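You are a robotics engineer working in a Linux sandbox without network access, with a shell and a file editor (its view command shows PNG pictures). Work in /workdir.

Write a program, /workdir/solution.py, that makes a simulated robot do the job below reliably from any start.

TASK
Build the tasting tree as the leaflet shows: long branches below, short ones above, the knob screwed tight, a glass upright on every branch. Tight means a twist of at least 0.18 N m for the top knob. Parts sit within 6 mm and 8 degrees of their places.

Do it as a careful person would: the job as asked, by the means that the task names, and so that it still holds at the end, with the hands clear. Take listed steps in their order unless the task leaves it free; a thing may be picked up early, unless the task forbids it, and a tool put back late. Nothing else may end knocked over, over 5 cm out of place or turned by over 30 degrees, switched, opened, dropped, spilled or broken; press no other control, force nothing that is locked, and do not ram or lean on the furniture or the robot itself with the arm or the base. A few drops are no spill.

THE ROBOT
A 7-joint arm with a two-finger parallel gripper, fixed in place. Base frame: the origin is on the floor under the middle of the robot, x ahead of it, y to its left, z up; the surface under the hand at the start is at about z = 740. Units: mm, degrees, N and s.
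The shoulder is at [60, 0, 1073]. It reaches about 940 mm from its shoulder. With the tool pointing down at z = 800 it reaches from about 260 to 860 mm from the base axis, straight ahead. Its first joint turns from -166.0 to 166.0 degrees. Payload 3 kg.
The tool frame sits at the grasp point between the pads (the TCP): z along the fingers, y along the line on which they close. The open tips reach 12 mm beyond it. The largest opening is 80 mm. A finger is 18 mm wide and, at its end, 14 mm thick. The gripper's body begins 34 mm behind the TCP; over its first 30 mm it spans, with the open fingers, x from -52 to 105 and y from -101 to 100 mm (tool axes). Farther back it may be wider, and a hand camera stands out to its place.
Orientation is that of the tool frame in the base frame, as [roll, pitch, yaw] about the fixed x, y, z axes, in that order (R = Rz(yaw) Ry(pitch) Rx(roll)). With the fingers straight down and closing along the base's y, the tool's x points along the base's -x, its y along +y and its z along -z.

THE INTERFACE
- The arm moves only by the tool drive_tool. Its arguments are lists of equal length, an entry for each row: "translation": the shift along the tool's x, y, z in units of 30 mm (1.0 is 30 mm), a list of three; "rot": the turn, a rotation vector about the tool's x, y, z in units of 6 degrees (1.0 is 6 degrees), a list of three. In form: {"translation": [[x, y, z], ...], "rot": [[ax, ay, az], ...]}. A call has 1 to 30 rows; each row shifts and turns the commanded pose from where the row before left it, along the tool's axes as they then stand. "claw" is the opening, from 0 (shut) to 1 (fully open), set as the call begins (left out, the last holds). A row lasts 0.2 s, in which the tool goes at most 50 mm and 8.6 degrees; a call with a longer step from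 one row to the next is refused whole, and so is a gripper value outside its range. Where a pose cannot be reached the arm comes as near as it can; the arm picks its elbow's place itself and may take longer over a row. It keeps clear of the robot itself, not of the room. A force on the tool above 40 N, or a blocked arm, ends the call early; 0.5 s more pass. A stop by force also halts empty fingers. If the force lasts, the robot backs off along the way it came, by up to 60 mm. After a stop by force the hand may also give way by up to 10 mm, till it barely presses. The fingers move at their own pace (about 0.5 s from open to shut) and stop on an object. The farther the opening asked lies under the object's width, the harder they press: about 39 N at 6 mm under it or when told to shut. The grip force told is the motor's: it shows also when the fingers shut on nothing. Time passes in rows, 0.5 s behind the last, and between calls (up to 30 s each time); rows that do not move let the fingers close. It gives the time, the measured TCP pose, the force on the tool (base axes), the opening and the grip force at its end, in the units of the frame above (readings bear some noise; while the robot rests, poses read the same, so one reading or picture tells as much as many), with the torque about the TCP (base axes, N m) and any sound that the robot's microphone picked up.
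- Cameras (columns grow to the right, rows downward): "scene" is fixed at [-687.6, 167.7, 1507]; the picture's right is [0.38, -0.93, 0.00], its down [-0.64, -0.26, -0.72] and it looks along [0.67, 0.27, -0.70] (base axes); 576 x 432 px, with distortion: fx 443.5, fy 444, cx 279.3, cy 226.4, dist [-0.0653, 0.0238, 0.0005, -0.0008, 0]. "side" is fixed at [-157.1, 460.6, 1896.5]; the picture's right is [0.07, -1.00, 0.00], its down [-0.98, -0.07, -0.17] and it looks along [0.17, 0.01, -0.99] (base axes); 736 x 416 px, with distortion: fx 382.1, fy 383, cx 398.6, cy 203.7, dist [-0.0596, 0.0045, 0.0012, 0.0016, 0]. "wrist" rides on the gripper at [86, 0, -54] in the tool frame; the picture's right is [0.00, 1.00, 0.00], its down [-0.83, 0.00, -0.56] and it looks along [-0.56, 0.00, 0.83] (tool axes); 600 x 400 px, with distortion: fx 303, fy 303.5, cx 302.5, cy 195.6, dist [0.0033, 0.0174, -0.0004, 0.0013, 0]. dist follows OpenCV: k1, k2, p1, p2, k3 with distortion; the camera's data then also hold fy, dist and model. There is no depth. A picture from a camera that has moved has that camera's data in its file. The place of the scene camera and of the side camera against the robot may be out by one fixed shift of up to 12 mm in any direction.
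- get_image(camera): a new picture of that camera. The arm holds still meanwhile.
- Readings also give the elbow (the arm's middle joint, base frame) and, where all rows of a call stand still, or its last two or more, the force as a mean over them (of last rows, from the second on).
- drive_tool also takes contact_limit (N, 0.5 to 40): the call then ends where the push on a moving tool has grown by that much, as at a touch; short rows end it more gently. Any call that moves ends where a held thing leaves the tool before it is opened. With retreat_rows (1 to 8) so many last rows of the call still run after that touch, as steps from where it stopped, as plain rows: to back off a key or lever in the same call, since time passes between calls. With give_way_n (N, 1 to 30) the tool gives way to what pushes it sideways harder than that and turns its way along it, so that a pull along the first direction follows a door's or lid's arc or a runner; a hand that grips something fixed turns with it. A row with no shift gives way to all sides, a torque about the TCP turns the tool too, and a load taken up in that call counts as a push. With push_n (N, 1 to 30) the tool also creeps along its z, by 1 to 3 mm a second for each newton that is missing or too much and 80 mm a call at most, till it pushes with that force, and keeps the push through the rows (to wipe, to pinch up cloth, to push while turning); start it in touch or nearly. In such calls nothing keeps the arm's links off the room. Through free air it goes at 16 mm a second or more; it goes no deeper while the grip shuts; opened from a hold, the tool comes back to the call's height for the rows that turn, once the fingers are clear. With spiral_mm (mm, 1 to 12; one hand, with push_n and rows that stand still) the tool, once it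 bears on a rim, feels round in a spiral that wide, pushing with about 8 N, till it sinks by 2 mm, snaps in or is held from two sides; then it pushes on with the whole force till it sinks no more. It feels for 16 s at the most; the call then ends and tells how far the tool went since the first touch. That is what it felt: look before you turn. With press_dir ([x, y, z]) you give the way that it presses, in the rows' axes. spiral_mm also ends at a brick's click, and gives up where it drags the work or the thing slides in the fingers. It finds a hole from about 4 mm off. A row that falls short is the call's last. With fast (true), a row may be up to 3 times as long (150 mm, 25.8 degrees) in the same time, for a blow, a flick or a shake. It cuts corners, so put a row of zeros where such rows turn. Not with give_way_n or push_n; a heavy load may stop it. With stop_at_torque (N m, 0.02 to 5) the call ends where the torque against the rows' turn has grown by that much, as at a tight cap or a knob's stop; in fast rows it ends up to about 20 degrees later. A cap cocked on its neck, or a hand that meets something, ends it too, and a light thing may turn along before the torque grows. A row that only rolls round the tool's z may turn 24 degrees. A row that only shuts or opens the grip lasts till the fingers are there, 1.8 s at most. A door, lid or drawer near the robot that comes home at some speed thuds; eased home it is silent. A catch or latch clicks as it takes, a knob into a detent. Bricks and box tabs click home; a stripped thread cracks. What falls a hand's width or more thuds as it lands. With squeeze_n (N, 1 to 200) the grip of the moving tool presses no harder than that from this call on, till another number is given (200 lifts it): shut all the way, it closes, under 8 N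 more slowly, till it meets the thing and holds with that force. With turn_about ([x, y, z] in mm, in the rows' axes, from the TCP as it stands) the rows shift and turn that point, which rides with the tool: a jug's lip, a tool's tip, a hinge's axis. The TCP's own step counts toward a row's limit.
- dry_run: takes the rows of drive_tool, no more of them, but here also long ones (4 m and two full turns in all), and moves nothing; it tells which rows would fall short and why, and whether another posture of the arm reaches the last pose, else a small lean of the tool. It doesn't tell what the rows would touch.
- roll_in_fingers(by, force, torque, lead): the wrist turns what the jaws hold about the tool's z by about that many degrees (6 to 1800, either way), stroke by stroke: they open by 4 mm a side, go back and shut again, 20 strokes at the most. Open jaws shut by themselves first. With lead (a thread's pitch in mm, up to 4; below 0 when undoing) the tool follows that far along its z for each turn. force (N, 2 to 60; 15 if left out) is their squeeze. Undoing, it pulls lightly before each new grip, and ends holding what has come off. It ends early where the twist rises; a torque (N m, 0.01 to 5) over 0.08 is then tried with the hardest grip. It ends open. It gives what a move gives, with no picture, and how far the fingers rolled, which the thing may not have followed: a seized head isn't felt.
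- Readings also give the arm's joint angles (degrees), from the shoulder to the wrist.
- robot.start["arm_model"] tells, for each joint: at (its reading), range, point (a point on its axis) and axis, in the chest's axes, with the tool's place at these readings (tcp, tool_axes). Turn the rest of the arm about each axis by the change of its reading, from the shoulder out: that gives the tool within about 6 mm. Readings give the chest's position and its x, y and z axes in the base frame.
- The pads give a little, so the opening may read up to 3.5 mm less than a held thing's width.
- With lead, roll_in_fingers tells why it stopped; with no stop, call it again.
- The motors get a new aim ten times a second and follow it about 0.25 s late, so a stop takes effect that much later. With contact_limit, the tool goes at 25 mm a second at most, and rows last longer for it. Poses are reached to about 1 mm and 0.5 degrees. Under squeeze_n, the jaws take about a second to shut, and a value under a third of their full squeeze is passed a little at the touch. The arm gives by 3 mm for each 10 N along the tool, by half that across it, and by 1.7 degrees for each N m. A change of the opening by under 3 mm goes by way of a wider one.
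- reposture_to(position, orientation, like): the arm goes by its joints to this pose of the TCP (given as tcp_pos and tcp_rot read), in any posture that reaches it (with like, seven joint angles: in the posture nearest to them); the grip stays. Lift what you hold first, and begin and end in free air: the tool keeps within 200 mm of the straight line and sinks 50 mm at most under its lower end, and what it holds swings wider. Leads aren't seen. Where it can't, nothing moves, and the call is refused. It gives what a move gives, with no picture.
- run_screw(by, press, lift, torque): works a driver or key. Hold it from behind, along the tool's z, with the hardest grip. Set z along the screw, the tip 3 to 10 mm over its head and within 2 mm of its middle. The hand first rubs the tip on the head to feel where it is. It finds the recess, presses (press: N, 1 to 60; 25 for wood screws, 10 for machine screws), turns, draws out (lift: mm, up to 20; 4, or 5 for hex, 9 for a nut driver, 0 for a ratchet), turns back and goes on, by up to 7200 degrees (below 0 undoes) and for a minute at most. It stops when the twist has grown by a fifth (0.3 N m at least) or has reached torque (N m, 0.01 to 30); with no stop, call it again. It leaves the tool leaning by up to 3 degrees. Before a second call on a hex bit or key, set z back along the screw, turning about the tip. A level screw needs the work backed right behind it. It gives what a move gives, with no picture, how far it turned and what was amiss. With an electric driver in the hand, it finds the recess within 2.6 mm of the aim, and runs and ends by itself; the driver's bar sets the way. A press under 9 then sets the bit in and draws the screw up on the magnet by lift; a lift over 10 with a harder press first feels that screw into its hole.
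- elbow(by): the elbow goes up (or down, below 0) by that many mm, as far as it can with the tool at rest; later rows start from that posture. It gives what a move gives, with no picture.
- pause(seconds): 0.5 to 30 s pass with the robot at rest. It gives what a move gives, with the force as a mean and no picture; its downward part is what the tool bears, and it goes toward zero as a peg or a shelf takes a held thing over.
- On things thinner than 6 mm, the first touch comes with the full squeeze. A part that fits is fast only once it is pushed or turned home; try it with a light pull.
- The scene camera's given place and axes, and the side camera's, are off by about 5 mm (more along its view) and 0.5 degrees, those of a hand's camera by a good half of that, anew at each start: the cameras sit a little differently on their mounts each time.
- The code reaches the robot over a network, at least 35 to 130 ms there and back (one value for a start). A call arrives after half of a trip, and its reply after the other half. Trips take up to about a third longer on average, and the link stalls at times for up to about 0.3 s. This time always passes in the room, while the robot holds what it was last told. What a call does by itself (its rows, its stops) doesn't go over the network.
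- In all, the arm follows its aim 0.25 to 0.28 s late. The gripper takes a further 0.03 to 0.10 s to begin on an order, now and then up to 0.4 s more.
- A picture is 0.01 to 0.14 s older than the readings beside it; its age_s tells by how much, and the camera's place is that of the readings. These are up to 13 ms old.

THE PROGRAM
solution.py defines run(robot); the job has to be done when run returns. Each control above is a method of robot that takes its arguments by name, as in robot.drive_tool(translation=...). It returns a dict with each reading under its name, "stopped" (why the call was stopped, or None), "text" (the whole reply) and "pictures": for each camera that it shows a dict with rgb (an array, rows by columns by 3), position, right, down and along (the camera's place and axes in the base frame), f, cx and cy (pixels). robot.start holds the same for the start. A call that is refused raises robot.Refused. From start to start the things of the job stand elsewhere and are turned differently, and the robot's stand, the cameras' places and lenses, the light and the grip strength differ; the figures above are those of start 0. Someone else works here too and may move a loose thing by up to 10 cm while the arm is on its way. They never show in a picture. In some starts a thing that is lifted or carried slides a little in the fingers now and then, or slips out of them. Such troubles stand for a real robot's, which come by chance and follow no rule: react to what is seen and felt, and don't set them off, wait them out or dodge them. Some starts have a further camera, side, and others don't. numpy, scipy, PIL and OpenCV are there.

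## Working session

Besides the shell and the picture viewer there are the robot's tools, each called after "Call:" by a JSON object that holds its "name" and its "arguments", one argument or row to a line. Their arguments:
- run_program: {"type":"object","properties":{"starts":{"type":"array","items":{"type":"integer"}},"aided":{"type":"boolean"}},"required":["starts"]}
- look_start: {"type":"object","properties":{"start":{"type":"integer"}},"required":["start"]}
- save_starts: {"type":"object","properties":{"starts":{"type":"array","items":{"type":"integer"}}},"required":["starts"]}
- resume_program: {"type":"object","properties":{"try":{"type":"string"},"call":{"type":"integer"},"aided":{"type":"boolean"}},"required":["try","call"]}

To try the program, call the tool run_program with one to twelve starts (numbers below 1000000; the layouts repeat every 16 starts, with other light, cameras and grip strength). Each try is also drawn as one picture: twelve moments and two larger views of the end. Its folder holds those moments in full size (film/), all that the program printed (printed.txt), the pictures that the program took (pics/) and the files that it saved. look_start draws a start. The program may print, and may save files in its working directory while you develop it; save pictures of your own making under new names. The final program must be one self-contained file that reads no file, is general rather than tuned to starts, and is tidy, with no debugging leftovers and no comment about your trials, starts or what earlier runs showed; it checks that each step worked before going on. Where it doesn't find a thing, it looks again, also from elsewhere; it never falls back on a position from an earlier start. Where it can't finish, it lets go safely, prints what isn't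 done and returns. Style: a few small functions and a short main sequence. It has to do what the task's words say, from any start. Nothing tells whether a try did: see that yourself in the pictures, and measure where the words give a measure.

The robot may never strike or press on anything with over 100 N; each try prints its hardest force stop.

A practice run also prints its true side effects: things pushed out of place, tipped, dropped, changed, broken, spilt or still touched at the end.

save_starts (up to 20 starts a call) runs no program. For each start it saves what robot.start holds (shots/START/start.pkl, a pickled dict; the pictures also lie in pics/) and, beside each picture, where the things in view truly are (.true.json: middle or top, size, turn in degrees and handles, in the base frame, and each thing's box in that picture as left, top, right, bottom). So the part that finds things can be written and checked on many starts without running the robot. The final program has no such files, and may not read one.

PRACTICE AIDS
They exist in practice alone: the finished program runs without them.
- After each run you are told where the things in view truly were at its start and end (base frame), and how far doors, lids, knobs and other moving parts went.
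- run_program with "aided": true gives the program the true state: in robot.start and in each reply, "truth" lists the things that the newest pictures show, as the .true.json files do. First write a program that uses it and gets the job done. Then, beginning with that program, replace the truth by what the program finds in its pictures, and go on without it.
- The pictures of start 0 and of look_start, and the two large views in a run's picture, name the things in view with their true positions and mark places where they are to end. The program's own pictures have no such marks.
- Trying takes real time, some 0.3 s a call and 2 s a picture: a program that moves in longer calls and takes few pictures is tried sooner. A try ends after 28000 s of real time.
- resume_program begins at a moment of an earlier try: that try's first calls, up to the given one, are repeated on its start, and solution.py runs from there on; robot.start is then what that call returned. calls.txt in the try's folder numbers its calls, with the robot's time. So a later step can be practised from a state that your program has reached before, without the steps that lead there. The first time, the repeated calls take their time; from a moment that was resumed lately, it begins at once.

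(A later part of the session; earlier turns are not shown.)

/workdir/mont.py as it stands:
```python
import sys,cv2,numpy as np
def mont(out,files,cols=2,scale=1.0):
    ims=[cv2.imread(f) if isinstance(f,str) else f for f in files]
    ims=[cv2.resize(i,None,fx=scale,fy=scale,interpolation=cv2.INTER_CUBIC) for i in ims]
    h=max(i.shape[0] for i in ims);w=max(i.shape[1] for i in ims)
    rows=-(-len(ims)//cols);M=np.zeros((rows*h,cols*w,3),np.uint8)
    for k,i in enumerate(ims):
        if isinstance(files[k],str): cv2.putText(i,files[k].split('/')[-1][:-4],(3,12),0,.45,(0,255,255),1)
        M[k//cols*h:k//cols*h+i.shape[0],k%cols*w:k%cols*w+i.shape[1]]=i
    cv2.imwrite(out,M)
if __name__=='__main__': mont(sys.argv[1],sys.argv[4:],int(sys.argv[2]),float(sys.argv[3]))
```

View /workdir/v/b055.png

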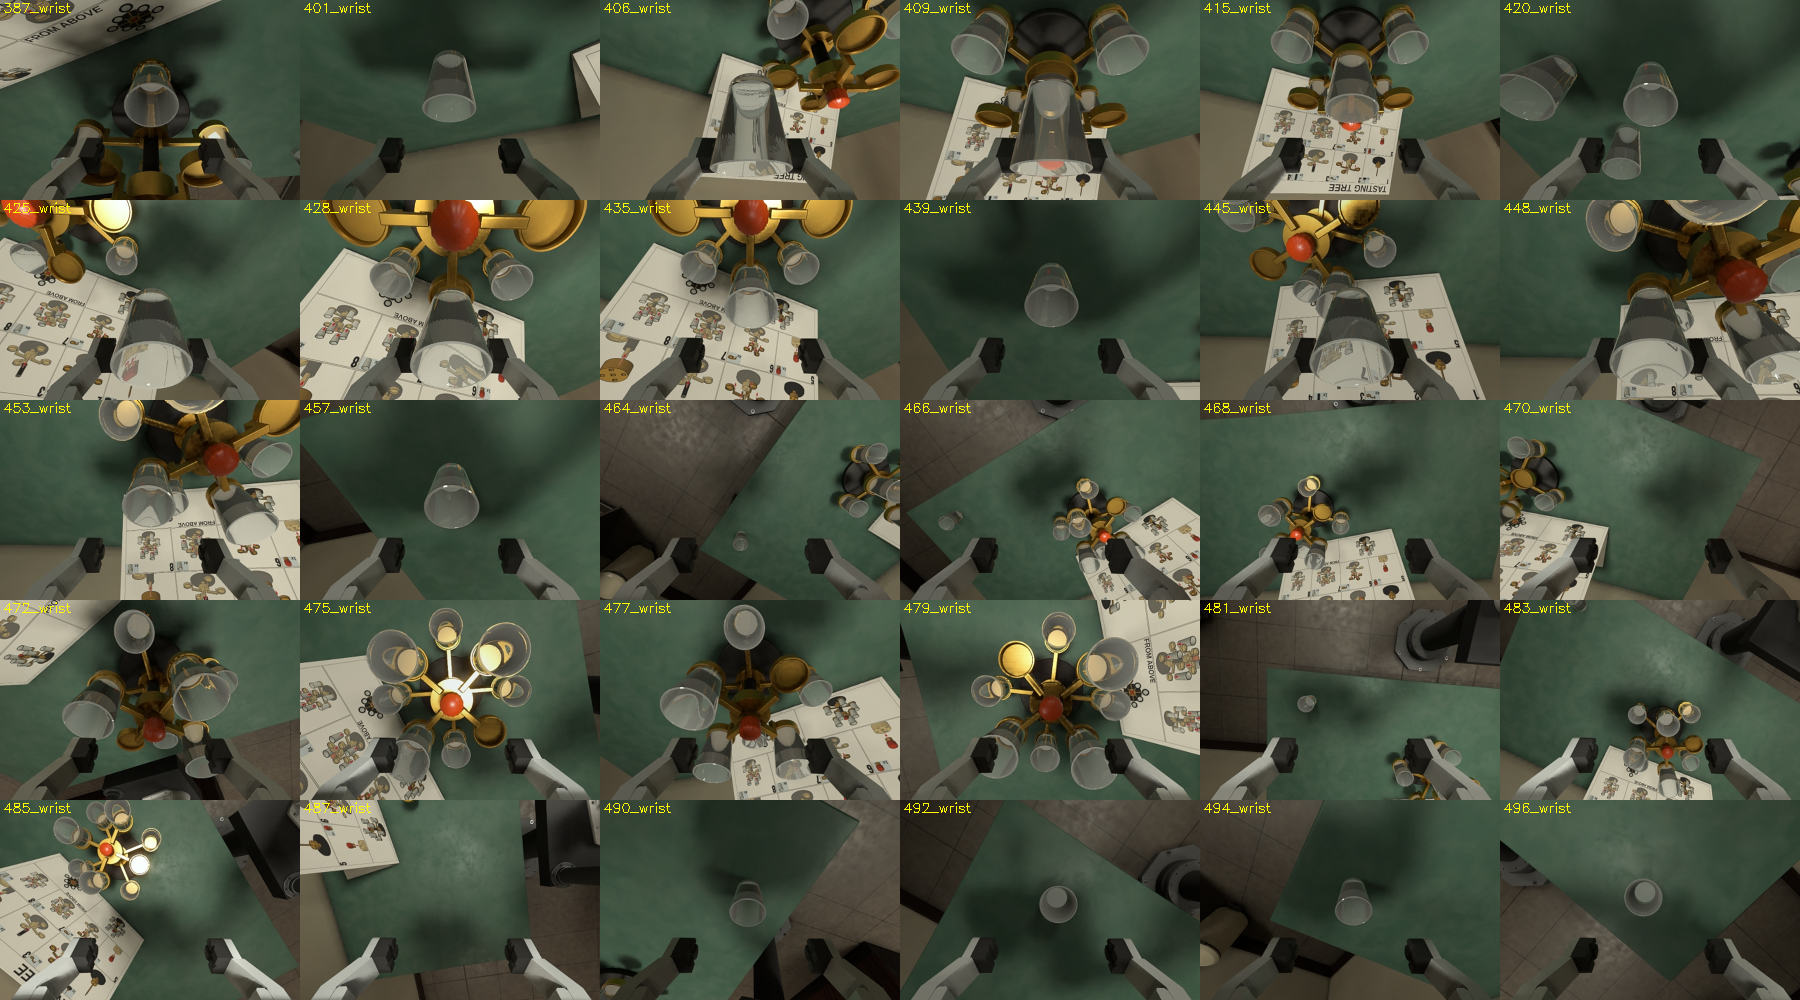

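Call:
{"name": "run_program", "arguments": {
  "starts": [840103,336001,352002,368003,384004,400005,416006,432007,448008,464012,496014]
}}

```text
start 840103: the program ran to its end; ended at 1323 s after 566 calls; force stops 0; side effects: none; picture: runs/056_start840103/film.png
truly, at the start (base frame, mm): tree foot middle [256.0, 616.0, 827.0], turned -103.0 degrees; trunk sleeve middle [87.0, 495.0, 775.0], turned 23.0 degrees; upper hub middle [111.0, 420.0, 752.0], turned 103.0 degrees; long branch middle [-127.0, 416.0, 755.0], turned -73.0 degrees; tasting glass middle [374.0, 460.0, 774.0], turned -171.0 degrees; long branch middle [-120.0, 550.0, 755.0], turned -9.0 degrees; tasting glass middle [394.0, 568.0, 774.0], turned -13.0 degrees; long branch middle [-233.0, 725.0, 755.0], turned -174.0 degrees; tasting glass middle [628.0, 521.0, 774.0], turned 30.0 degrees; long branch middle [-196.0, 631.0, 755.0], turned -171.0 degrees; tasting glass middle [514.0, 727.0, 774.0], turned 98.0 degrees; short branch middle [6.0, 361.0, 755.0], turned 37.0 degrees; tasting glass middle [479.0, 367.0, 774.0], turned -124.0 degrees; short branch middle [-9.0, 452.0, 755.0], turned 177.0 degrees; tasting glass middle [510.0, 540.0, 774.0], turned -154.0 degrees; short branch middle [80.0, 605.0, 755.0], turned -112.0 degrees
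truly, at the end (base frame, mm): tree foot middle [256.0, 616.0, 827.0], turned -103.0 degrees; trunk sleeve middle [256.0, 616.0, 844.0], turned 8.0 degrees; upper hub middle [257.0, 616.0, 891.0], turned 122.0 degrees; long branch middle [328.0, 600.0, 804.0], turned -13.0 degrees; tasting glass middle [361.0, 593.0, 826.0], turned -115.0 degrees; long branch middle [273.0, 688.0, 804.0], turned 77.0 degrees; tasting glass middle [298.0, 551.0, 921.0], turned 4.0 degrees; long branch middle [185.0, 633.0, 804.0], turned 167.0 degrees; tasting glass middle [322.0, 657.0, 921.0], turned 32.0 degrees; long branch middle [240.0, 545.0, 804.0], turned -103.0 degrees; tasting glass middle [216.0, 681.0, 921.0], turned -136.0 degrees; short branch middle [225.0, 666.0, 899.0], turned 122.0 degrees; tasting glass middle [280.0, 719.0, 826.0], turned 42.0 degrees; short branch middle [307.0, 647.0, 899.0], turned 32.0 degrees; tasting glass middle [153.0, 641.0, 826.0], turned -107.0 degrees; short branch middle [288.0, 566.0, 899.0], turned -58.0 degrees
Moving a glass to a free spot.
Setback: a move was stopped: stopped in row 9: the held thing left the tool; the commanded pose is now the measured one.
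Setback: a move was stopped: stopped in row 8: the held thing left the tool; the commanded pose is now the measured one.
Moving a glass to a free spot.
Setback: the glass did not stay where it was put.
Moving a glass to a free spot.
The tree is built, with the knob tight and a glass on every branch.

start 336001: the program ran to its end; ended at 1230 s after 458 calls; force stops 0; side effects: tr knob on the floor; picture: runs/056_start336001/film.png
truly, at the start (base frame, mm): tree foot middle [100.0, 546.0, 827.0], turned -104.0 degrees; trunk sleeve middle [103.0, 354.0, 775.0], turned 120.0 degrees; upper hub middle [201.0, 362.0, 752.0], turned 15.0 degrees; long branch middle [-193.0, 391.0, 755.0], turned -96.0 degrees; tasting glass middle [364.0, 541.0, 774.0], turned 174.0 degrees; long branch middle [-361.0, 495.0, 755.0], turned 53.0 degrees; tasting glass middle [631.0, 608.0, 774.0], turned 86.0 degrees; long branch middle [-203.0, 515.0, 755.0], turned 168.0 degrees; tasting glass middle [292.0, 383.0, 774.0], turned 171.0 degrees; long branch middle [-209.0, 698.0, 755.0], turned -84.0 degrees; tasting glass middle [556.0, 369.0, 774.0], turned 99.0 degrees; short branch middle [-2.0, 380.0, 755.0], turned -169.0 degrees; tasting glass middle [440.0, 338.0, 774.0], turned -43.0 degrees; short branch middle [-54.0, 466.0, 755.0], turned 176.0 degrees; tasting glass middle [493.0, 511.0, 774.0], turned 86.0 degrees; short branch middle [-68.0, 554.0, 755.0], turned -171.0 degrees
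truly, at the end (base frame, mm): tree foot middle [100.0, 546.0, 827.0], turned -104.0 degrees; trunk sleeve middle [101.0, 546.0, 844.0], turned 104.0 degrees; upper hub middle [101.0, 547.0, 891.0], turned 122.0 degrees; long branch middle [29.0, 563.0, 805.0], turned 166.0 degrees; tasting glass middle [364.0, 541.0, 774.0], turned 174.0 degrees; long branch middle [118.0, 618.0, 805.0], turned 76.0 degrees; tasting glass middle [631.0, 608.0, 774.0], turned 86.0 degrees; long branch middle [172.0, 529.0, 805.0], turned -14.0 degrees; tasting glass middle [292.0, 383.0, 774.0], turned 171.0 degrees; long branch middle [83.0, 475.0, 805.0], turned -104.0 degrees; tasting glass middle [556.0, 369.0, 774.0], turned 99.0 degrees; short branch middle [-2.0, 380.0, 755.0], turned -169.0 degrees; tasting glass middle [440.0, 338.0, 774.0], turned -43.0 degrees; short branch middle [-54.0, 466.0, 755.0], turned 176.0 degrees; tasting glass middle [493.0, 511.0, 774.0], turned 86.0 degrees; short branch middle [676.0, 402.0, 755.0], turned 153.0 degrees
Moving a short branch to a free spot.
Moving a long branch to a free spot.
Setback: the knob does not sit in its place.
Setback: found no knob that can be brought to the tree.
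Setback: found no knob that can be brought to the tree.
Setback: found no knob that can be brought to the tree.
Not done: 1 x knob not in place; 4 x short branch not in place; 8 x glass not in place; the knob is not tight.

start 352002: the program ran to its end; ended at 1226 s after 501 calls; force stops 0; side effects: none; picture: runs/056_start352002/film.png
truly, at the start (base frame, mm): tree foot middle [479.0, 417.0, 827.0], turned -136.0 degrees; trunk sleeve middle [319.0, 453.0, 775.0], turned 158.0 degrees; upper hub middle [352.0, 356.0, 752.0], turned 38.0 degrees; long branch middle [74.0, 587.0, 755.0], turned 11.0 degrees; tasting glass middle [501.0, 184.0, 774.0], turned 151.0 degrees; long branch middle [165.0, 651.0, 755.0], turned 129.0 degrees; tasting glass middle [562.0, 104.0, 774.0], turned 148.0 degrees; long branch middle [243.0, 691.0, 755.0], turned 131.0 degrees; tasting glass middle [815.0, 50.0, 774.0], turned -164.0 degrees; long branch middle [394.0, 789.0, 755.0], turned 104.0 degrees; tasting glass middle [552.0, 261.0, 774.0], turned -105.0 degrees; short branch middle [463.0, 637.0, 755.0], turned 79.0 degrees; tasting glass middle [721.0, 256.0, 774.0], turned 140.0 degrees; short branch middle [217.0, 481.0, 755.0], turned 118.0 degrees; tasting glass middle [684.0, 36.0, 774.0], turned -157.0 degrees; short branch middle [287.0, 546.0, 755.0], turned -50.0 degrees
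truly, at the end (base frame, mm): tree foot middle [479.0, 416.0, 827.0], turned -136.0 degrees; trunk sleeve middle [479.0, 416.0, 844.0], turned 143.0 degrees; upper hub middle [480.0, 416.0, 891.0], turned -1.0 degrees; long branch middle [532.0, 467.0, 804.0], turned 44.0 degrees; tasting glass middle [556.0, 491.0, 826.0], turned -60.0 degrees; long branch middle [427.0, 365.0, 804.0], turned -136.0 degrees; tasting glass middle [478.0, 339.0, 921.0], turned 178.0 degrees; long branch middle [530.0, 363.0, 804.0], turned -46.0 degrees; tasting glass middle [404.0, 416.0, 921.0], turned -105.0 degrees; long branch middle [428.0, 469.0, 804.0], turned 134.0 degrees; tasting glass middle [555.0, 340.0, 826.0], turned -60.0 degrees; short branch middle [479.0, 357.0, 899.0], turned -91.0 degrees; tasting glass middle [403.0, 343.0, 826.0], turned 111.0 degrees; short branch middle [539.0, 415.0, 899.0], turned -1.0 degrees; tasting glass middle [481.0, 493.0, 921.0], turned -112.0 degrees; short branch middle [421.0, 417.0, 899.0], turned 179.0 degrees
Moving a hub to a free spot.
Moving a long branch to a free spot.
Setback: a move was stopped: stopped in row 23: the held thing left the tool; the commanded pose is now the measured one.
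Moving a short branch to a free spot.
The tree is built, with the knob tight and a glass on every branch.

start 368003: the program ran to its end; ended at 1103 s after 457 calls; force stops 0; side effects: none; picture: runs/056_start368003/film.png
truly, at the start (base frame, mm): tree foot middle [139.0, 613.0, 827.0], turned 161.0 degrees; trunk sleeve middle [217.0, 762.0, 775.0], turned 44.0 degrees; upper hub middle [-13.0, 512.0, 752.0], turned -7.0 degrees; long branch middle [-330.0, 419.0, 755.0], turned 174.0 degrees; tasting glass middle [282.0, 568.0, 774.0], turned 83.0 degrees; long branch middle [-259.0, 529.0, 755.0], turned 177.0 degrees; tasting glass middle [287.0, 482.0, 774.0], turned 1.0 degrees; long branch middle [-229.0, 600.0, 755.0], turned 176.0 degrees; tasting glass middle [382.0, 404.0, 774.0], turned 80.0 degrees; long branch middle [-199.0, 725.0, 755.0], turned -150.0 degrees; tasting glass middle [504.0, 492.0, 774.0], turned 169.0 degrees; short branch middle [-42.0, 420.0, 755.0], turned -6.0 degrees; tasting glass middle [359.0, 768.0, 774.0], turned 179.0 degrees; short branch middle [-86.0, 615.0, 755.0], turned 180.0 degrees; tasting glass middle [374.0, 551.0, 774.0], turned 13.0 degrees; short branch middle [154.0, 430.0, 755.0], turned 17.0 degrees
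truly, at the end (base frame, mm): tree foot middle [139.0, 613.0, 827.0], turned 161.0 degrees; trunk sleeve middle [139.0, 614.0, 844.0], turned 71.0 degrees; upper hub middle [139.0, 613.0, 891.0], turned 27.0 degrees; long branch middle [69.0, 637.0, 804.0], turned 161.0 degrees; tasting glass middle [70.0, 579.0, 921.0], turned 111.0 degrees; long branch middle [162.0, 683.0, 804.0], turned 71.0 degrees; tasting glass middle [241.0, 580.0, 826.0], turned -18.0 degrees; long branch middle [208.0, 590.0, 804.0], turned -19.0 degrees; tasting glass middle [174.0, 544.0, 921.0], turned 107.0 degrees; long branch middle [115.0, 544.0, 804.0], turned -109.0 degrees; tasting glass middle [104.0, 681.0, 921.0], turned -164.0 degrees; short branch middle [191.0, 640.0, 899.0], turned 27.0 degrees; tasting glass middle [173.0, 714.0, 826.0], turned -4.0 degrees; short branch middle [112.0, 666.0, 899.0], turned 117.0 degrees; tasting glass middle [39.0, 646.0, 826.0], turned 48.0 degrees; short branch middle [86.0, 587.0, 899.0], turned -153.0 degrees
Moving a short branch to a free spot.
Moving a glass to a free spot.
Moving a glass to a free spot.
The tree is built, with the knob tight and a glass on every branch.

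start 384004: the program ran to its end; ended at 1120 s after 464 calls; force stops 0; side effects: none; picture: runs/056_start384004/film.png
truly, at the start (base frame, mm): tree foot middle [191.0, 512.0, 827.0], turned -179.0 degrees; trunk sleeve middle [55.0, 425.0, 775.0], turned -85.0 degrees; upper hub middle [331.0, 389.0, 752.0], turned 179.0 degrees; long branch middle [-260.0, 417.0, 755.0], turned 13.0 degrees; tasting glass middle [383.0, 564.0, 774.0], turned 139.0 degrees; long branch middle [-274.0, 512.0, 755.0], turned 172.0 degrees; tasting glass middle [514.0, 552.0, 774.0], turned -35.0 degrees; long branch middle [-355.0, 664.0, 755.0], turned 112.0 degrees; tasting glass middle [554.0, 738.0, 774.0], turned -82.0 degrees; long branch middle [-253.0, 668.0, 755.0], turned -74.0 degrees; tasting glass middle [-13.0, 735.0, 774.0], turned 10.0 degrees; short branch middle [-71.0, 411.0, 755.0], turned 171.0 degrees; tasting glass middle [462.0, 686.0, 774.0], turned -101.0 degrees; short branch middle [-20.0, 562.0, 755.0], turned -94.0 degrees; tasting glass middle [410.0, 463.0, 774.0], turned 158.0 degrees; short branch middle [-120.0, 507.0, 755.0], turned 156.0 degrees
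truly, at the end (base frame, mm): tree foot middle [191.0, 512.0, 827.0], turned -179.0 degrees; trunk sleeve middle [192.0, 512.0, 844.0], turned -84.0 degrees; upper hub middle [192.0, 512.0, 891.0], turned 136.0 degrees; long branch middle [118.0, 510.0, 804.0], turned -179.0 degrees; tasting glass middle [87.0, 509.0, 826.0], turned -114.0 degrees; long branch middle [265.0, 513.0, 804.0], turned 1.0 degrees; tasting glass middle [244.0, 567.0, 921.0], turned -34.0 degrees; long branch middle [190.0, 585.0, 804.0], turned 91.0 degrees; tasting glass middle [138.0, 457.0, 921.0], turned -158.0 degrees; long branch middle [193.0, 438.0, 804.0], turned -89.0 degrees; tasting glass middle [135.0, 564.0, 921.0], turned -5.0 degrees; short branch middle [151.0, 469.0, 899.0], turned -134.0 degrees; tasting glass middle [249.0, 458.0, 921.0], turned -85.0 degrees; short branch middle [234.0, 471.0, 899.0], turned -44.0 degrees; tasting glass middle [194.0, 405.0, 826.0], turned 144.0 degrees; short branch middle [232.0, 554.0, 899.0], turned 46.0 degrees
Setback: a move was stopped: stopped in row 12: the held thing left the tool; the commanded pose is now the measured one.
Setback: the hub is not where it was.
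The tree is built, with the knob tight and a glass on every branch.

start 400005: the program ran to its end; ended at 1128 s after 474 calls; force stops 0; side effects: none; picture: runs/056_start400005/film.png
truly, at the start (base frame, mm): tree foot middle [151.0, 635.0, 827.0], turned 87.0 degrees; trunk sleeve middle [173.0, 743.0, 775.0], turned 0.0 degrees; upper hub middle [409.0, 723.0, 752.0], turned 12.0 degrees; long branch middle [-201.0, 478.0, 755.0], turned -174.0 degrees; tasting glass middle [275.0, 540.0, 774.0], turned 1.0 degrees; long branch middle [-167.0, 563.0, 755.0], turned 170.0 degrees; tasting glass middle [281.0, 706.0, 774.0], turned -117.0 degrees; long branch middle [-192.0, 657.0, 755.0], turned -170.0 degrees; tasting glass middle [491.0, 498.0, 774.0], turned -6.0 degrees; long branch middle [51.0, 476.0, 755.0], turned -83.0 degrees; tasting glass middle [366.0, 531.0, 774.0], turned 69.0 degrees; short branch middle [-34.0, 624.0, 755.0], turned 45.0 degrees; tasting glass middle [378.0, 453.0, 774.0], turned -100.0 degrees; short branch middle [87.0, 774.0, 755.0], turned 10.0 degrees; tasting glass middle [463.0, 609.0, 774.0], turned -86.0 degrees; short branch middle [160.0, 469.0, 755.0], turned -136.0 degrees
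truly, at the end (base frame, mm): tree foot middle [151.0, 635.0, 827.0], turned 87.0 degrees; trunk sleeve middle [150.0, 635.0, 844.0], turned -2.0 degrees; upper hub middle [151.0, 635.0, 891.0], turned -48.0 degrees; long branch middle [78.0, 639.0, 804.0], turned 177.0 degrees; tasting glass middle [147.0, 529.0, 826.0], turned -31.0 degrees; long branch middle [224.0, 632.0, 804.0], turned -3.0 degrees; tasting glass middle [258.0, 632.0, 826.0], turned -134.0 degrees; long branch middle [154.0, 709.0, 804.0], turned 87.0 degrees; tasting glass middle [204.0, 579.0, 921.0], turned 52.0 degrees; long branch middle [148.0, 562.0, 804.0], turned -93.0 degrees; tasting glass middle [45.0, 641.0, 826.0], turned 141.0 degrees; short branch middle [191.0, 592.0, 899.0], turned -48.0 degrees; tasting glass middle [156.0, 741.0, 826.0], turned 63.0 degrees; short branch middle [111.0, 679.0, 899.0], turned 132.0 degrees; tasting glass middle [100.0, 691.0, 921.0], turned -58.0 degrees; short branch middle [195.0, 675.0, 899.0], turned 43.0 degrees
Moving a short branch to a free spot.
Setback: the short branch is not where it was.
Moving a short branch to a free spot.
Moving a sleeve to a free spot.
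Moving a short branch to a free spot.
The tree is built, with the knob tight and a glass on every branch.

start 416006: the program ran to its end; ended at 1195 s after 501 calls; force stops 0; side effects: none; picture: runs/056_start416006/film.png
truly, at the start (base frame, mm): tree foot middle [100.0, 503.0, 827.0], turned 0.0 degrees; trunk sleeve middle [112.0, 363.0, 775.0], turned -108.0 degrees; upper hub middle [362.0, 301.0, 752.0], turned -134.0 degrees; long branch middle [-239.0, 340.0, 755.0], turned -163.0 degrees; tasting glass middle [443.0, 667.0, 774.0], turned -119.0 degrees; long branch middle [-196.0, 429.0, 755.0], turned 172.0 degrees; tasting glass middle [194.0, 639.0, 774.0], turned -18.0 degrees; long branch middle [-277.0, 512.0, 755.0], turned -174.0 degrees; tasting glass middle [247.0, 490.0, 774.0], turned -146.0 degrees; long branch middle [-248.0, 602.0, 755.0], turned -180.0 degrees; tasting glass middle [499.0, 506.0, 774.0], turned -50.0 degrees; short branch middle [-41.0, 335.0, 755.0], turned -103.0 degrees; tasting glass middle [578.0, 354.0, 774.0], turned 17.0 degrees; short branch middle [-140.0, 536.0, 755.0], turned 77.0 degrees; tasting glass middle [376.0, 522.0, 774.0], turned 1.0 degrees; short branch middle [-228.0, 717.0, 755.0], turned -176.0 degrees
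truly, at the end (base frame, mm): tree foot middle [100.0, 503.0, 827.0], turned 0.0 degrees; trunk sleeve middle [100.0, 503.0, 844.0], turned -112.0 degrees; upper hub middle [100.0, 503.0, 891.0], turned -135.0 degrees; long branch middle [27.0, 503.0, 804.0], turned 180.0 degrees; tasting glass middle [45.0, 556.0, 921.0], turned -89.0 degrees; long branch middle [174.0, 503.0, 804.0], turned 0.0 degrees; tasting glass middle [-6.0, 503.0, 826.0], turned 57.0 degrees; long branch middle [100.0, 576.0, 804.0], turned 90.0 degrees; tasting glass middle [154.0, 557.0, 921.0], turned -165.0 degrees; long branch middle [100.0, 430.0, 804.0], turned -90.0 degrees; tasting glass middle [157.0, 449.0, 921.0], turned -20.0 degrees; short branch middle [142.0, 544.0, 899.0], turned 45.0 degrees; tasting glass middle [46.0, 449.0, 921.0], turned 63.0 degrees; short branch middle [58.0, 461.0, 899.0], turned -135.0 degrees; tasting glass middle [101.0, 397.0, 826.0], turned -14.0 degrees; short branch middle [58.0, 544.0, 899.0], turned 135.0 degrees
Moving a sleeve to a free spot.
Moving a glass to a free spot.
Moving a long branch to a free spot.
Setback: the place of the short branch is out of reach.
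The tree is built, with the knob tight and a glass on every branch.

start 432007: the program ran to its end; ended at 1163 s after 500 calls; force stops 0; side effects: none; picture: runs/056_start432007/film.png
truly, at the start (base frame, mm): tree foot middle [256.0, 616.0, 827.0], turned -103.0 degrees; trunk sleeve middle [87.0, 495.0, 775.0], turned 23.0 degrees; upper hub middle [111.0, 420.0, 752.0], turned 103.0 degrees; long branch middle [-127.0, 416.0, 755.0], turned -73.0 degrees; tasting glass middle [374.0, 460.0, 774.0], turned -171.0 degrees; long branch middle [-120.0, 550.0, 755.0], turned -9.0 degrees; tasting glass middle [394.0, 568.0, 774.0], turned -13.0 degrees; long branch middle [-233.0, 725.0, 755.0], turned -174.0 degrees; tasting glass middle [628.0, 521.0, 774.0], turned 30.0 degrees; long branch middle [-196.0, 631.0, 755.0], turned -171.0 degrees; tasting glass middle [514.0, 727.0, 774.0], turned 98.0 degrees; short branch middle [6.0, 361.0, 755.0], turned 37.0 degrees; tasting glass middle [479.0, 367.0, 774.0], turned -124.0 degrees; short branch middle [-9.0, 452.0, 755.0], turned 177.0 degrees; tasting glass middle [510.0, 540.0, 774.0], turned -154.0 degrees; short branch middle [80.0, 605.0, 755.0], turned -112.0 degrees
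truly, at the end (base frame, mm): tree foot middle [256.0, 616.0, 827.0], turned -103.0 degrees; trunk sleeve middle [256.0, 616.0, 844.0], turned 12.0 degrees; upper hub middle [257.0, 616.0, 891.0], turned 122.0 degrees; long branch middle [185.0, 633.0, 804.0], turned 167.0 degrees; tasting glass middle [361.0, 592.0, 826.0], turned -109.0 degrees; long branch middle [328.0, 600.0, 804.0], turned -13.0 degrees; tasting glass middle [297.0, 552.0, 921.0], turned -3.0 degrees; long branch middle [273.0, 688.0, 804.0], turned 77.0 degrees; tasting glass middle [322.0, 657.0, 921.0], turned 31.0 degrees; long branch middle [240.0, 545.0, 804.0], turned -103.0 degrees; tasting glass middle [217.0, 681.0, 921.0], turned 160.0 degrees; short branch middle [226.0, 666.0, 899.0], turned 122.0 degrees; tasting glass middle [281.0, 720.0, 826.0], turned 42.0 degrees; short branch middle [307.0, 647.0, 899.0], turned 32.0 degrees; tasting glass middle [154.0, 640.0, 826.0], turned -107.0 degrees; short branch middle [288.0, 566.0, 899.0], turned -58.0 degrees
Moving a glass to a free spot.
Setback: the long branch is not where it was.
Setback: a move was stopped: stopped in row 25: the held thing left the tool; the commanded pose is now the measured one.
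Moving a short branch to a free spot.
The tree is built, with the knob tight and a glass on every branch.

start 448008: the program ran to its end; ended at 1813 s after 1153 calls; force stops 0; side effects: none; picture: runs/056_start448008/film.png
truly, at the start (base frame, mm): tree foot middle [150.0, 553.0, 827.0], turned 0.0 degrees; trunk sleeve middle [309.0, 364.0, 775.0], turned 170.0 degrees; upper hub middle [151.0, 707.0, 752.0], turned -63.0 degrees; long branch middle [-128.0, 362.0, 755.0], turned 19.0 degrees; tasting glass middle [162.0, 425.0, 774.0], turned 154.0 degrees; long branch middle [-256.0, 493.0, 755.0], turned -160.0 degrees; tasting glass middle [293.0, 602.0, 774.0], turned 143.0 degrees; long branch middle [-215.0, 741.0, 755.0], turned -173.0 degrees; tasting glass middle [397.0, 716.0, 774.0], turned -68.0 degrees; long branch middle [-295.0, 630.0, 755.0], turned 75.0 degrees; tasting glass middle [314.0, 450.0, 774.0], turned -114.0 degrees; short branch middle [66.0, 391.0, 755.0], turned 118.0 degrees; tasting glass middle [476.0, 370.0, 774.0], turned 100.0 degrees; short branch middle [57.0, 693.0, 755.0], turned -105.0 degrees; tasting glass middle [468.0, 508.0, 774.0], turned -45.0 degrees; short branch middle [-115.0, 497.0, 755.0], turned -70.0 degrees
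truly, at the end (base frame, mm): tree foot middle [98.0, 513.0, 827.0], turned 2.0 degrees; trunk sleeve middle [98.0, 513.0, 844.0], turned -156.0 degrees; upper hub middle [98.0, 513.0, 891.0], turned -43.0 degrees; long branch middle [96.0, 587.0, 805.0], turned 92.0 degrees; tasting glass middle [361.0, 581.0, 774.0], turned 131.0 degrees; long branch middle [172.0, 516.0, 805.0], turned 2.0 degrees; tasting glass middle [540.0, 439.0, 774.0], turned 96.0 degrees; long branch middle [101.0, 440.0, 805.0], turned -88.0 degrees; tasting glass middle [380.0, 500.0, 774.0], turned -120.0 degrees; long branch middle [25.0, 511.0, 805.0], turned -178.0 degrees; tasting glass middle [314.0, 450.0, 774.0], turned -114.0 degrees; short branch middle [139.0, 556.0, 899.0], turned 47.0 degrees; tasting glass middle [476.0, 370.0, 774.0], turned 100.0 degrees; short branch middle [141.0, 473.0, 899.0], turned -43.0 degrees; tasting glass middle [468.0, 508.0, 774.0], turned -45.0 degrees; short branch middle [58.0, 470.0, 899.0], turned -133.0 degrees
Setback: the foot did not stay in its place.
Setback: the foot did not stay in its place.
Setback: the foot did not stay in its place.
Setback: the foot did not stay in its place.
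Setback: the foot did not stay in its place.
Moving a short branch to a free spot.
Moving a short branch to a free spot.
Setback: a move was stopped: stopped in row 14: the held thing left the tool; the commanded pose is now the measured one.
Moving a glass to a free spot.
Moving a glass to a free spot.
Tipping a short branch over.
Moving a glass to a free spot.
Setback: the glass did not come up.
Moving a glass to a free spot.
Moving a glass to a free spot.
Setback: a move was stopped: stopped in row 8: the held thing left the tool; the commanded pose is now the measured one.
Setback: a move was stopped: stopped in row 11: the held thing left the tool; the commanded pose is now the measured one.
Moving a short branch to a free spot.
Moving a short branch to a free spot.
Moving a short branch to a free spot.
Setback: found no short branch that can be brought to the tree.
Moving a short branch to a free spot.
Moving a short branch to a free spot.
Moving a short branch to a free spot.
Setback: found no short branch that can be brought to the tree.
Moving a short branch to a free spot.
Moving a short branch to a free spot.
Moving a short branch to a free spot.
Setback: found no short branch that can be brought to the tree.
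Moving a short branch to a free spot.
Moving a short branch to a free spot.
Moving a short branch to a free spot.
Setback: found no short branch that can be brought to the tree.
Not done: 1 x short branch not in place; 8 x glass not in place.

start 464012: the program ran to its end; ended at 1060 s after 440 calls; force stops 0; side effects: none; picture: runs/056_start464012/film.png
truly, at the start (base frame, mm): tree foot middle [50.0, 553.0, 827.0], turned 0.0 degrees; trunk sleeve middle [-164.0, 316.0, 775.0], turned -145.0 degrees; upper hub middle [93.0, 684.0, 752.0], turned 74.0 degrees; long branch middle [-342.0, 413.0, 755.0], turned -82.0 degrees; tasting glass middle [46.0, 350.0, 774.0], turned -38.0 degrees; long branch middle [-334.0, 686.0, 755.0], turned -175.0 degrees; tasting glass middle [500.0, 446.0, 774.0], turned 172.0 degrees; long branch middle [-30.0, 434.0, 755.0], turned 179.0 degrees; tasting glass middle [285.0, 370.0, 774.0], turned -163.0 degrees; long branch middle [-317.0, 568.0, 755.0], turned -166.0 degrees; tasting glass middle [487.0, 355.0, 774.0], turned 136.0 degrees; short branch middle [-90.0, 653.0, 755.0], turned -81.0 degrees; tasting glass middle [361.0, 618.0, 774.0], turned 118.0 degrees; short branch middle [-245.0, 472.0, 755.0], turned -171.0 degrees; tasting glass middle [346.0, 531.0, 774.0], turned -137.0 degrees; short branch middle [-112.0, 543.0, 755.0], turned -171.0 degrees
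truly, at the end (base frame, mm): tree foot middle [50.0, 553.0, 827.0], turned 0.0 degrees; trunk sleeve middle [51.0, 553.0, 844.0], turned -132.0 degrees; upper hub middle [50.0, 553.0, 891.0], turned 135.0 degrees; long branch middle [-23.0, 553.0, 804.0], turned 180.0 degrees; tasting glass middle [-56.0, 552.0, 826.0], turned -69.0 degrees; long branch middle [50.0, 626.0, 804.0], turned 90.0 degrees; tasting glass middle [-4.0, 498.0, 921.0], turned -128.0 degrees; long branch middle [123.0, 553.0, 804.0], turned 0.0 degrees; tasting glass middle [104.0, 500.0, 921.0], turned -133.0 degrees; long branch middle [50.0, 480.0, 804.0], turned -90.0 degrees; tasting glass middle [104.0, 608.0, 921.0], turned -179.0 degrees; short branch middle [91.0, 512.0, 899.0], turned -45.0 degrees; tasting glass middle [-5.0, 607.0, 921.0], turned 150.0 degrees; short branch middle [8.0, 511.0, 899.0], turned -135.0 degrees; tasting glass middle [50.0, 660.0, 826.0], turned -165.0 degrees; short branch middle [8.0, 595.0, 899.0], turned 135.0 degrees
Moving a short branch to a free spot.
Moving a hub to a free spot.
The tree is built, with the knob tight and a glass on every branch.

start 496014: the program ran to its end; ended at 324 s after 181 calls; force stops 0; side effects: none; picture: runs/056_start496014/film.png
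truly, at the start (base frame, mm): tree foot middle [139.0, 527.0, 827.0], turned -18.0 degrees; trunk sleeve middle [121.0, 348.0, 775.0], turned -62.0 degrees; upper hub middle [57.0, 377.0, 752.0], turned -83.0 degrees; long branch middle [-163.0, 339.0, 755.0], turned -162.0 degrees; tasting glass middle [274.0, 681.0, 774.0], turned -63.0 degrees; long branch middle [-151.0, 457.0, 755.0], turned -109.0 degrees; tasting glass middle [662.0, 360.0, 774.0], turned 0.0 degrees; long branch middle [-89.0, 721.0, 755.0], turned -24.0 degrees; tasting glass middle [425.0, 543.0, 774.0], turned 128.0 degrees; long branch middle [-209.0, 608.0, 755.0], turned 166.0 degrees; tasting glass middle [457.0, 406.0, 774.0], turned 30.0 degrees; short branch middle [-40.0, 365.0, 755.0], turned 12.0 degrees; tasting glass middle [243.0, 376.0, 774.0], turned -134.0 degrees; short branch middle [-39.0, 454.0, 755.0], turned 165.0 degrees; tasting glass middle [546.0, 488.0, 774.0], turned 179.0 degrees; short branch middle [-15.0, 601.0, 755.0], turned 99.0 degrees
truly, at the end (base frame, mm): tree foot middle [139.0, 527.0, 827.0], turned -18.0 degrees; trunk sleeve middle [121.0, 348.0, 775.0], turned -62.0 degrees; upper hub middle [57.0, 377.0, 752.0], turned -83.0 degrees; long branch middle [-163.0, 339.0, 755.0], turned -162.0 degrees; tasting glass middle [274.0, 681.0, 774.0], turned -63.0 degrees; long branch middle [-151.0, 457.0, 755.0], turned -109.0 degrees; tasting glass middle [662.0, 360.0, 774.0], turned 0.0 degrees; long branch middle [-89.0, 721.0, 755.0], turned -24.0 degrees; tasting glass middle [425.0, 543.0, 774.0], turned 128.0 degrees; long branch middle [-209.0, 608.0, 755.0], turned 166.0 degrees; tasting glass middle [457.0, 406.0, 774.0], turned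 30.0 degrees; short branch middle [-40.0, 365.0, 755.0], turned 12.0 degrees; tasting glass middle [243.0, 376.0, 774.0], turned -134.0 degrees; short branch middle [-39.0, 454.0, 755.0], turned 165.0 degrees; tasting glass middle [546.0, 488.0, 774.0], turned 179.0 degrees; short branch middle [-15.0, 601.0, 755.0], turned 99.0 degrees
Setback: the foot did not stay in its place.
Setback: the foot did not stay in its place.
Setback: the foot did not stay in its place.
Setback: the foot did not stay in its place.
Setback: the foot did not stay in its place.
Setback: the foot did not stay in its place.
Setback: the foot did not stay in its place.
Setback: the foot did not stay in its place.
Setback: the foot did not stay in its place.
Setback: the foot did not stay in its place.
Not done: 4 x long branch not in place; 1 x sleeve not in place; 1 x hub not in place; 1 x knob not in place; 4 x short branch not in place; 8 x glass not in place; the knob is not tight.
```

```bash
cd /workdir; python mont.py v/c.png 4 0.7 $(ls runs/056_start496014/pics/*wrist.png | tail -4) $(ls runs/056_start448008/pics/*wrist.png | sed -n 15,22p) $(ls runs/056_start336001/pics/*wrist.png | sed -n 39,46p); grep -n "^def support" -A22 src/b_vision*.py; grep -n "^class View" -A32 src/b_vision.py; grep -n "^SEEN" src/*.py; for f in $(ls runs/056_start496014/pics/*wrist.json | tail -4); do cat $f; echo; done
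```

```text
src/b_vision.py:101:def support(part, views, others=()):
src/b_vision.py-102-    """How well the pictures show the part's edges (up to 1), and how many edge points are in sight."""
src/b_vision.py-103-    scores = [np.zeros(0)]
src/b_vision.py-104-    for view in views:
src/b_vision.py-105-        _, pixels, normals = view.outline(part, others)
src/b_vision.py-106-        if len(pixels):
src/b_vision.py-107-            scores.append((sample(view.grain, pixels) * doubled(normals)).sum(1))
src/b_vision.py-108-    scores = np.concatenate(scores)
src/b_vision.py-109-    return scores.sum() / (len(scores) + 10), len(scores)
src/b_vision.py-110-
src/b_vision.py-111-
src/b_vision.py-112-def settle(residuals, play, gone, softness):
src/b_vision.py-113-    """A robust least-squares step for unknowns that may vary by about `play` each and have `gone` so far."""
src/b_vision.py-114-    errors = residuals(np.zeros(len(play)))
src/b_vision.py-115-    slopes = np.column_stack([(residuals(0.01 * unit) - errors) / 0.01 if free else 0 * errors
src/b_vision.py-116-                              for unit, free in zip(np.eye(len(play)), play)]) * play
src/b_vision.py-117-    step = np.zeros(len(play))
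src/b_vision.py-118-    for _ in range(8):
src/b_vision.py-119-        weighted = slopes.T / (1 + ((errors + slopes @ step) / softness) ** 2)
src/b_vision.py-120-        step = -np.linalg.solve(weighted @ slopes + np.eye(len(play)), weighted @ errors + gone / (play + 1e-9))
src/b_vision.py-121-    return step * play
src/b_vision.py-122-
src/b_vision.py-123-
38:class View:
39-    """A picture, with what is needed to compare it with shapes."""
40-
41-    def __init__(self, picture, hand=None, opening=0.0):
42-        self.lens, self.hand, self.stated = picture, hand, np.eye(4)
43-        self.stated[:3] = np.column_stack([picture[key] for key in ("right", "down", "along", "position")])
44-        self.camera = self.stated
45-        self.fingers = Shape(fingers(opening))
46-        rgb = picture["rgb"].astype(np.float32)
47-        logs = np.log(rgb + 8)
48-        self.tones = np.dstack([0.25 * np.sqrt(rgb + 4).mean(2), 2 * (logs[..., 0] - logs[..., 1]),
49-                                1.5 * (logs[..., 1] - logs[..., 2])])
50-        self.grain = grain_of(self.tones, 0.7)
51-        self.colours = colours_of(rgb)
52-
53-    def project(self, points, camera=None):
54-        local = apply(inverse(self.camera if camera is None else camera), points)
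55-        x, y = (local[..., i] / np.maximum(local[..., 2], 1) for i in (0, 1))
56-        k1, k2, p1, p2, _ = self.lens["dist"]
57-        r2 = np.minimum(x * x + y * y, 3)
58-        scale = 1 + k1 * r2 + k2 * r2 * r2 + 2 * (p1 * y + p2 * x)
59-        return np.stack([(x * scale + p2 * r2) * self.lens["f"] + self.lens["cx"],
60-                         (y * scale + p1 * r2) * self.lens["fy"] + self.lens["cy"]], -1)
61-
62-    def sees(self, points, others=()):
63-        """Which points are in the picture and hidden neither by the fingers nor by other parts."""
64-        eye, pixels = self.camera[:3, 3], self.project(points)
65-        seen = ((pixels > 4) & (pixels < np.array(self.tones.shape[1::-1]) - 5)).all(1)
66-        screens = [(other.shape, other.pose, 0.8) for other in others]
67-        screens += [] if self.hand is None else [(self.fingers, self.hand, 1.5)]
68-        for shape, pose, slack in screens:
69-            if seen.any():
70-                into = inverse(pose)
src/b_vision2.py:53:SEEN = 0.42
{"position": [189.0, 659.3, 1016.6], "right": [0.9449, -0.3272, 0.0019], "down": [-0.2707, -0.7785, 0.5663], "along": [-0.1838, -0.5356, -0.8242], "f": 303.0, "cx": 302.5, "cy": 195.6, "fy": 303.5, "dist": [0.0033, 0.0174, -0.0004, 0.0013, 0], "model": "radial", "age_s": 0.049}
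{"position": [183.5, 519.5, 1056.8], "right": [-0.1534, -0.9882, -0.0041], "down": [-0.9754, 0.1507, 0.1609], "along": [-0.1584, 0.0286, -0.987], "f": 303.0, "cx": 302.5, "cy": 195.6, "fy": 303.5, "dist": [0.0033, 0.0174, -0.0004, 0.0013, 0], "model": "radial", "age_s": 0.04}
{"position": [122.2, 387.3, 1017.0], "right": [-0.9878, 0.1558, -0.0004], "down": [0.1283, 0.8154, 0.5647], "along": [0.0883, 0.5577, -0.8254], "f": 303.0, "cx": 302.5, "cy": 195.6, "fy": 303.5, "dist": [0.0033, 0.0174, -0.0004, 0.0013, 0], "model": "radial", "age_s": 0.03}
{"position": [105.1, 525.7, 1057.0], "right": [-0.019, 0.9999, -0.0011], "down": [0.9874, 0.0189, 0.1571], "along": [0.1571, 0.002, -0.9876], "f": 303.0, "cx": 302.5, "cy": 195.6, "fy": 303.5, "dist": [0.0033, 0.0174, -0.0004, 0.0013, 0], "model": "radial", "age_s": 0.031}
```

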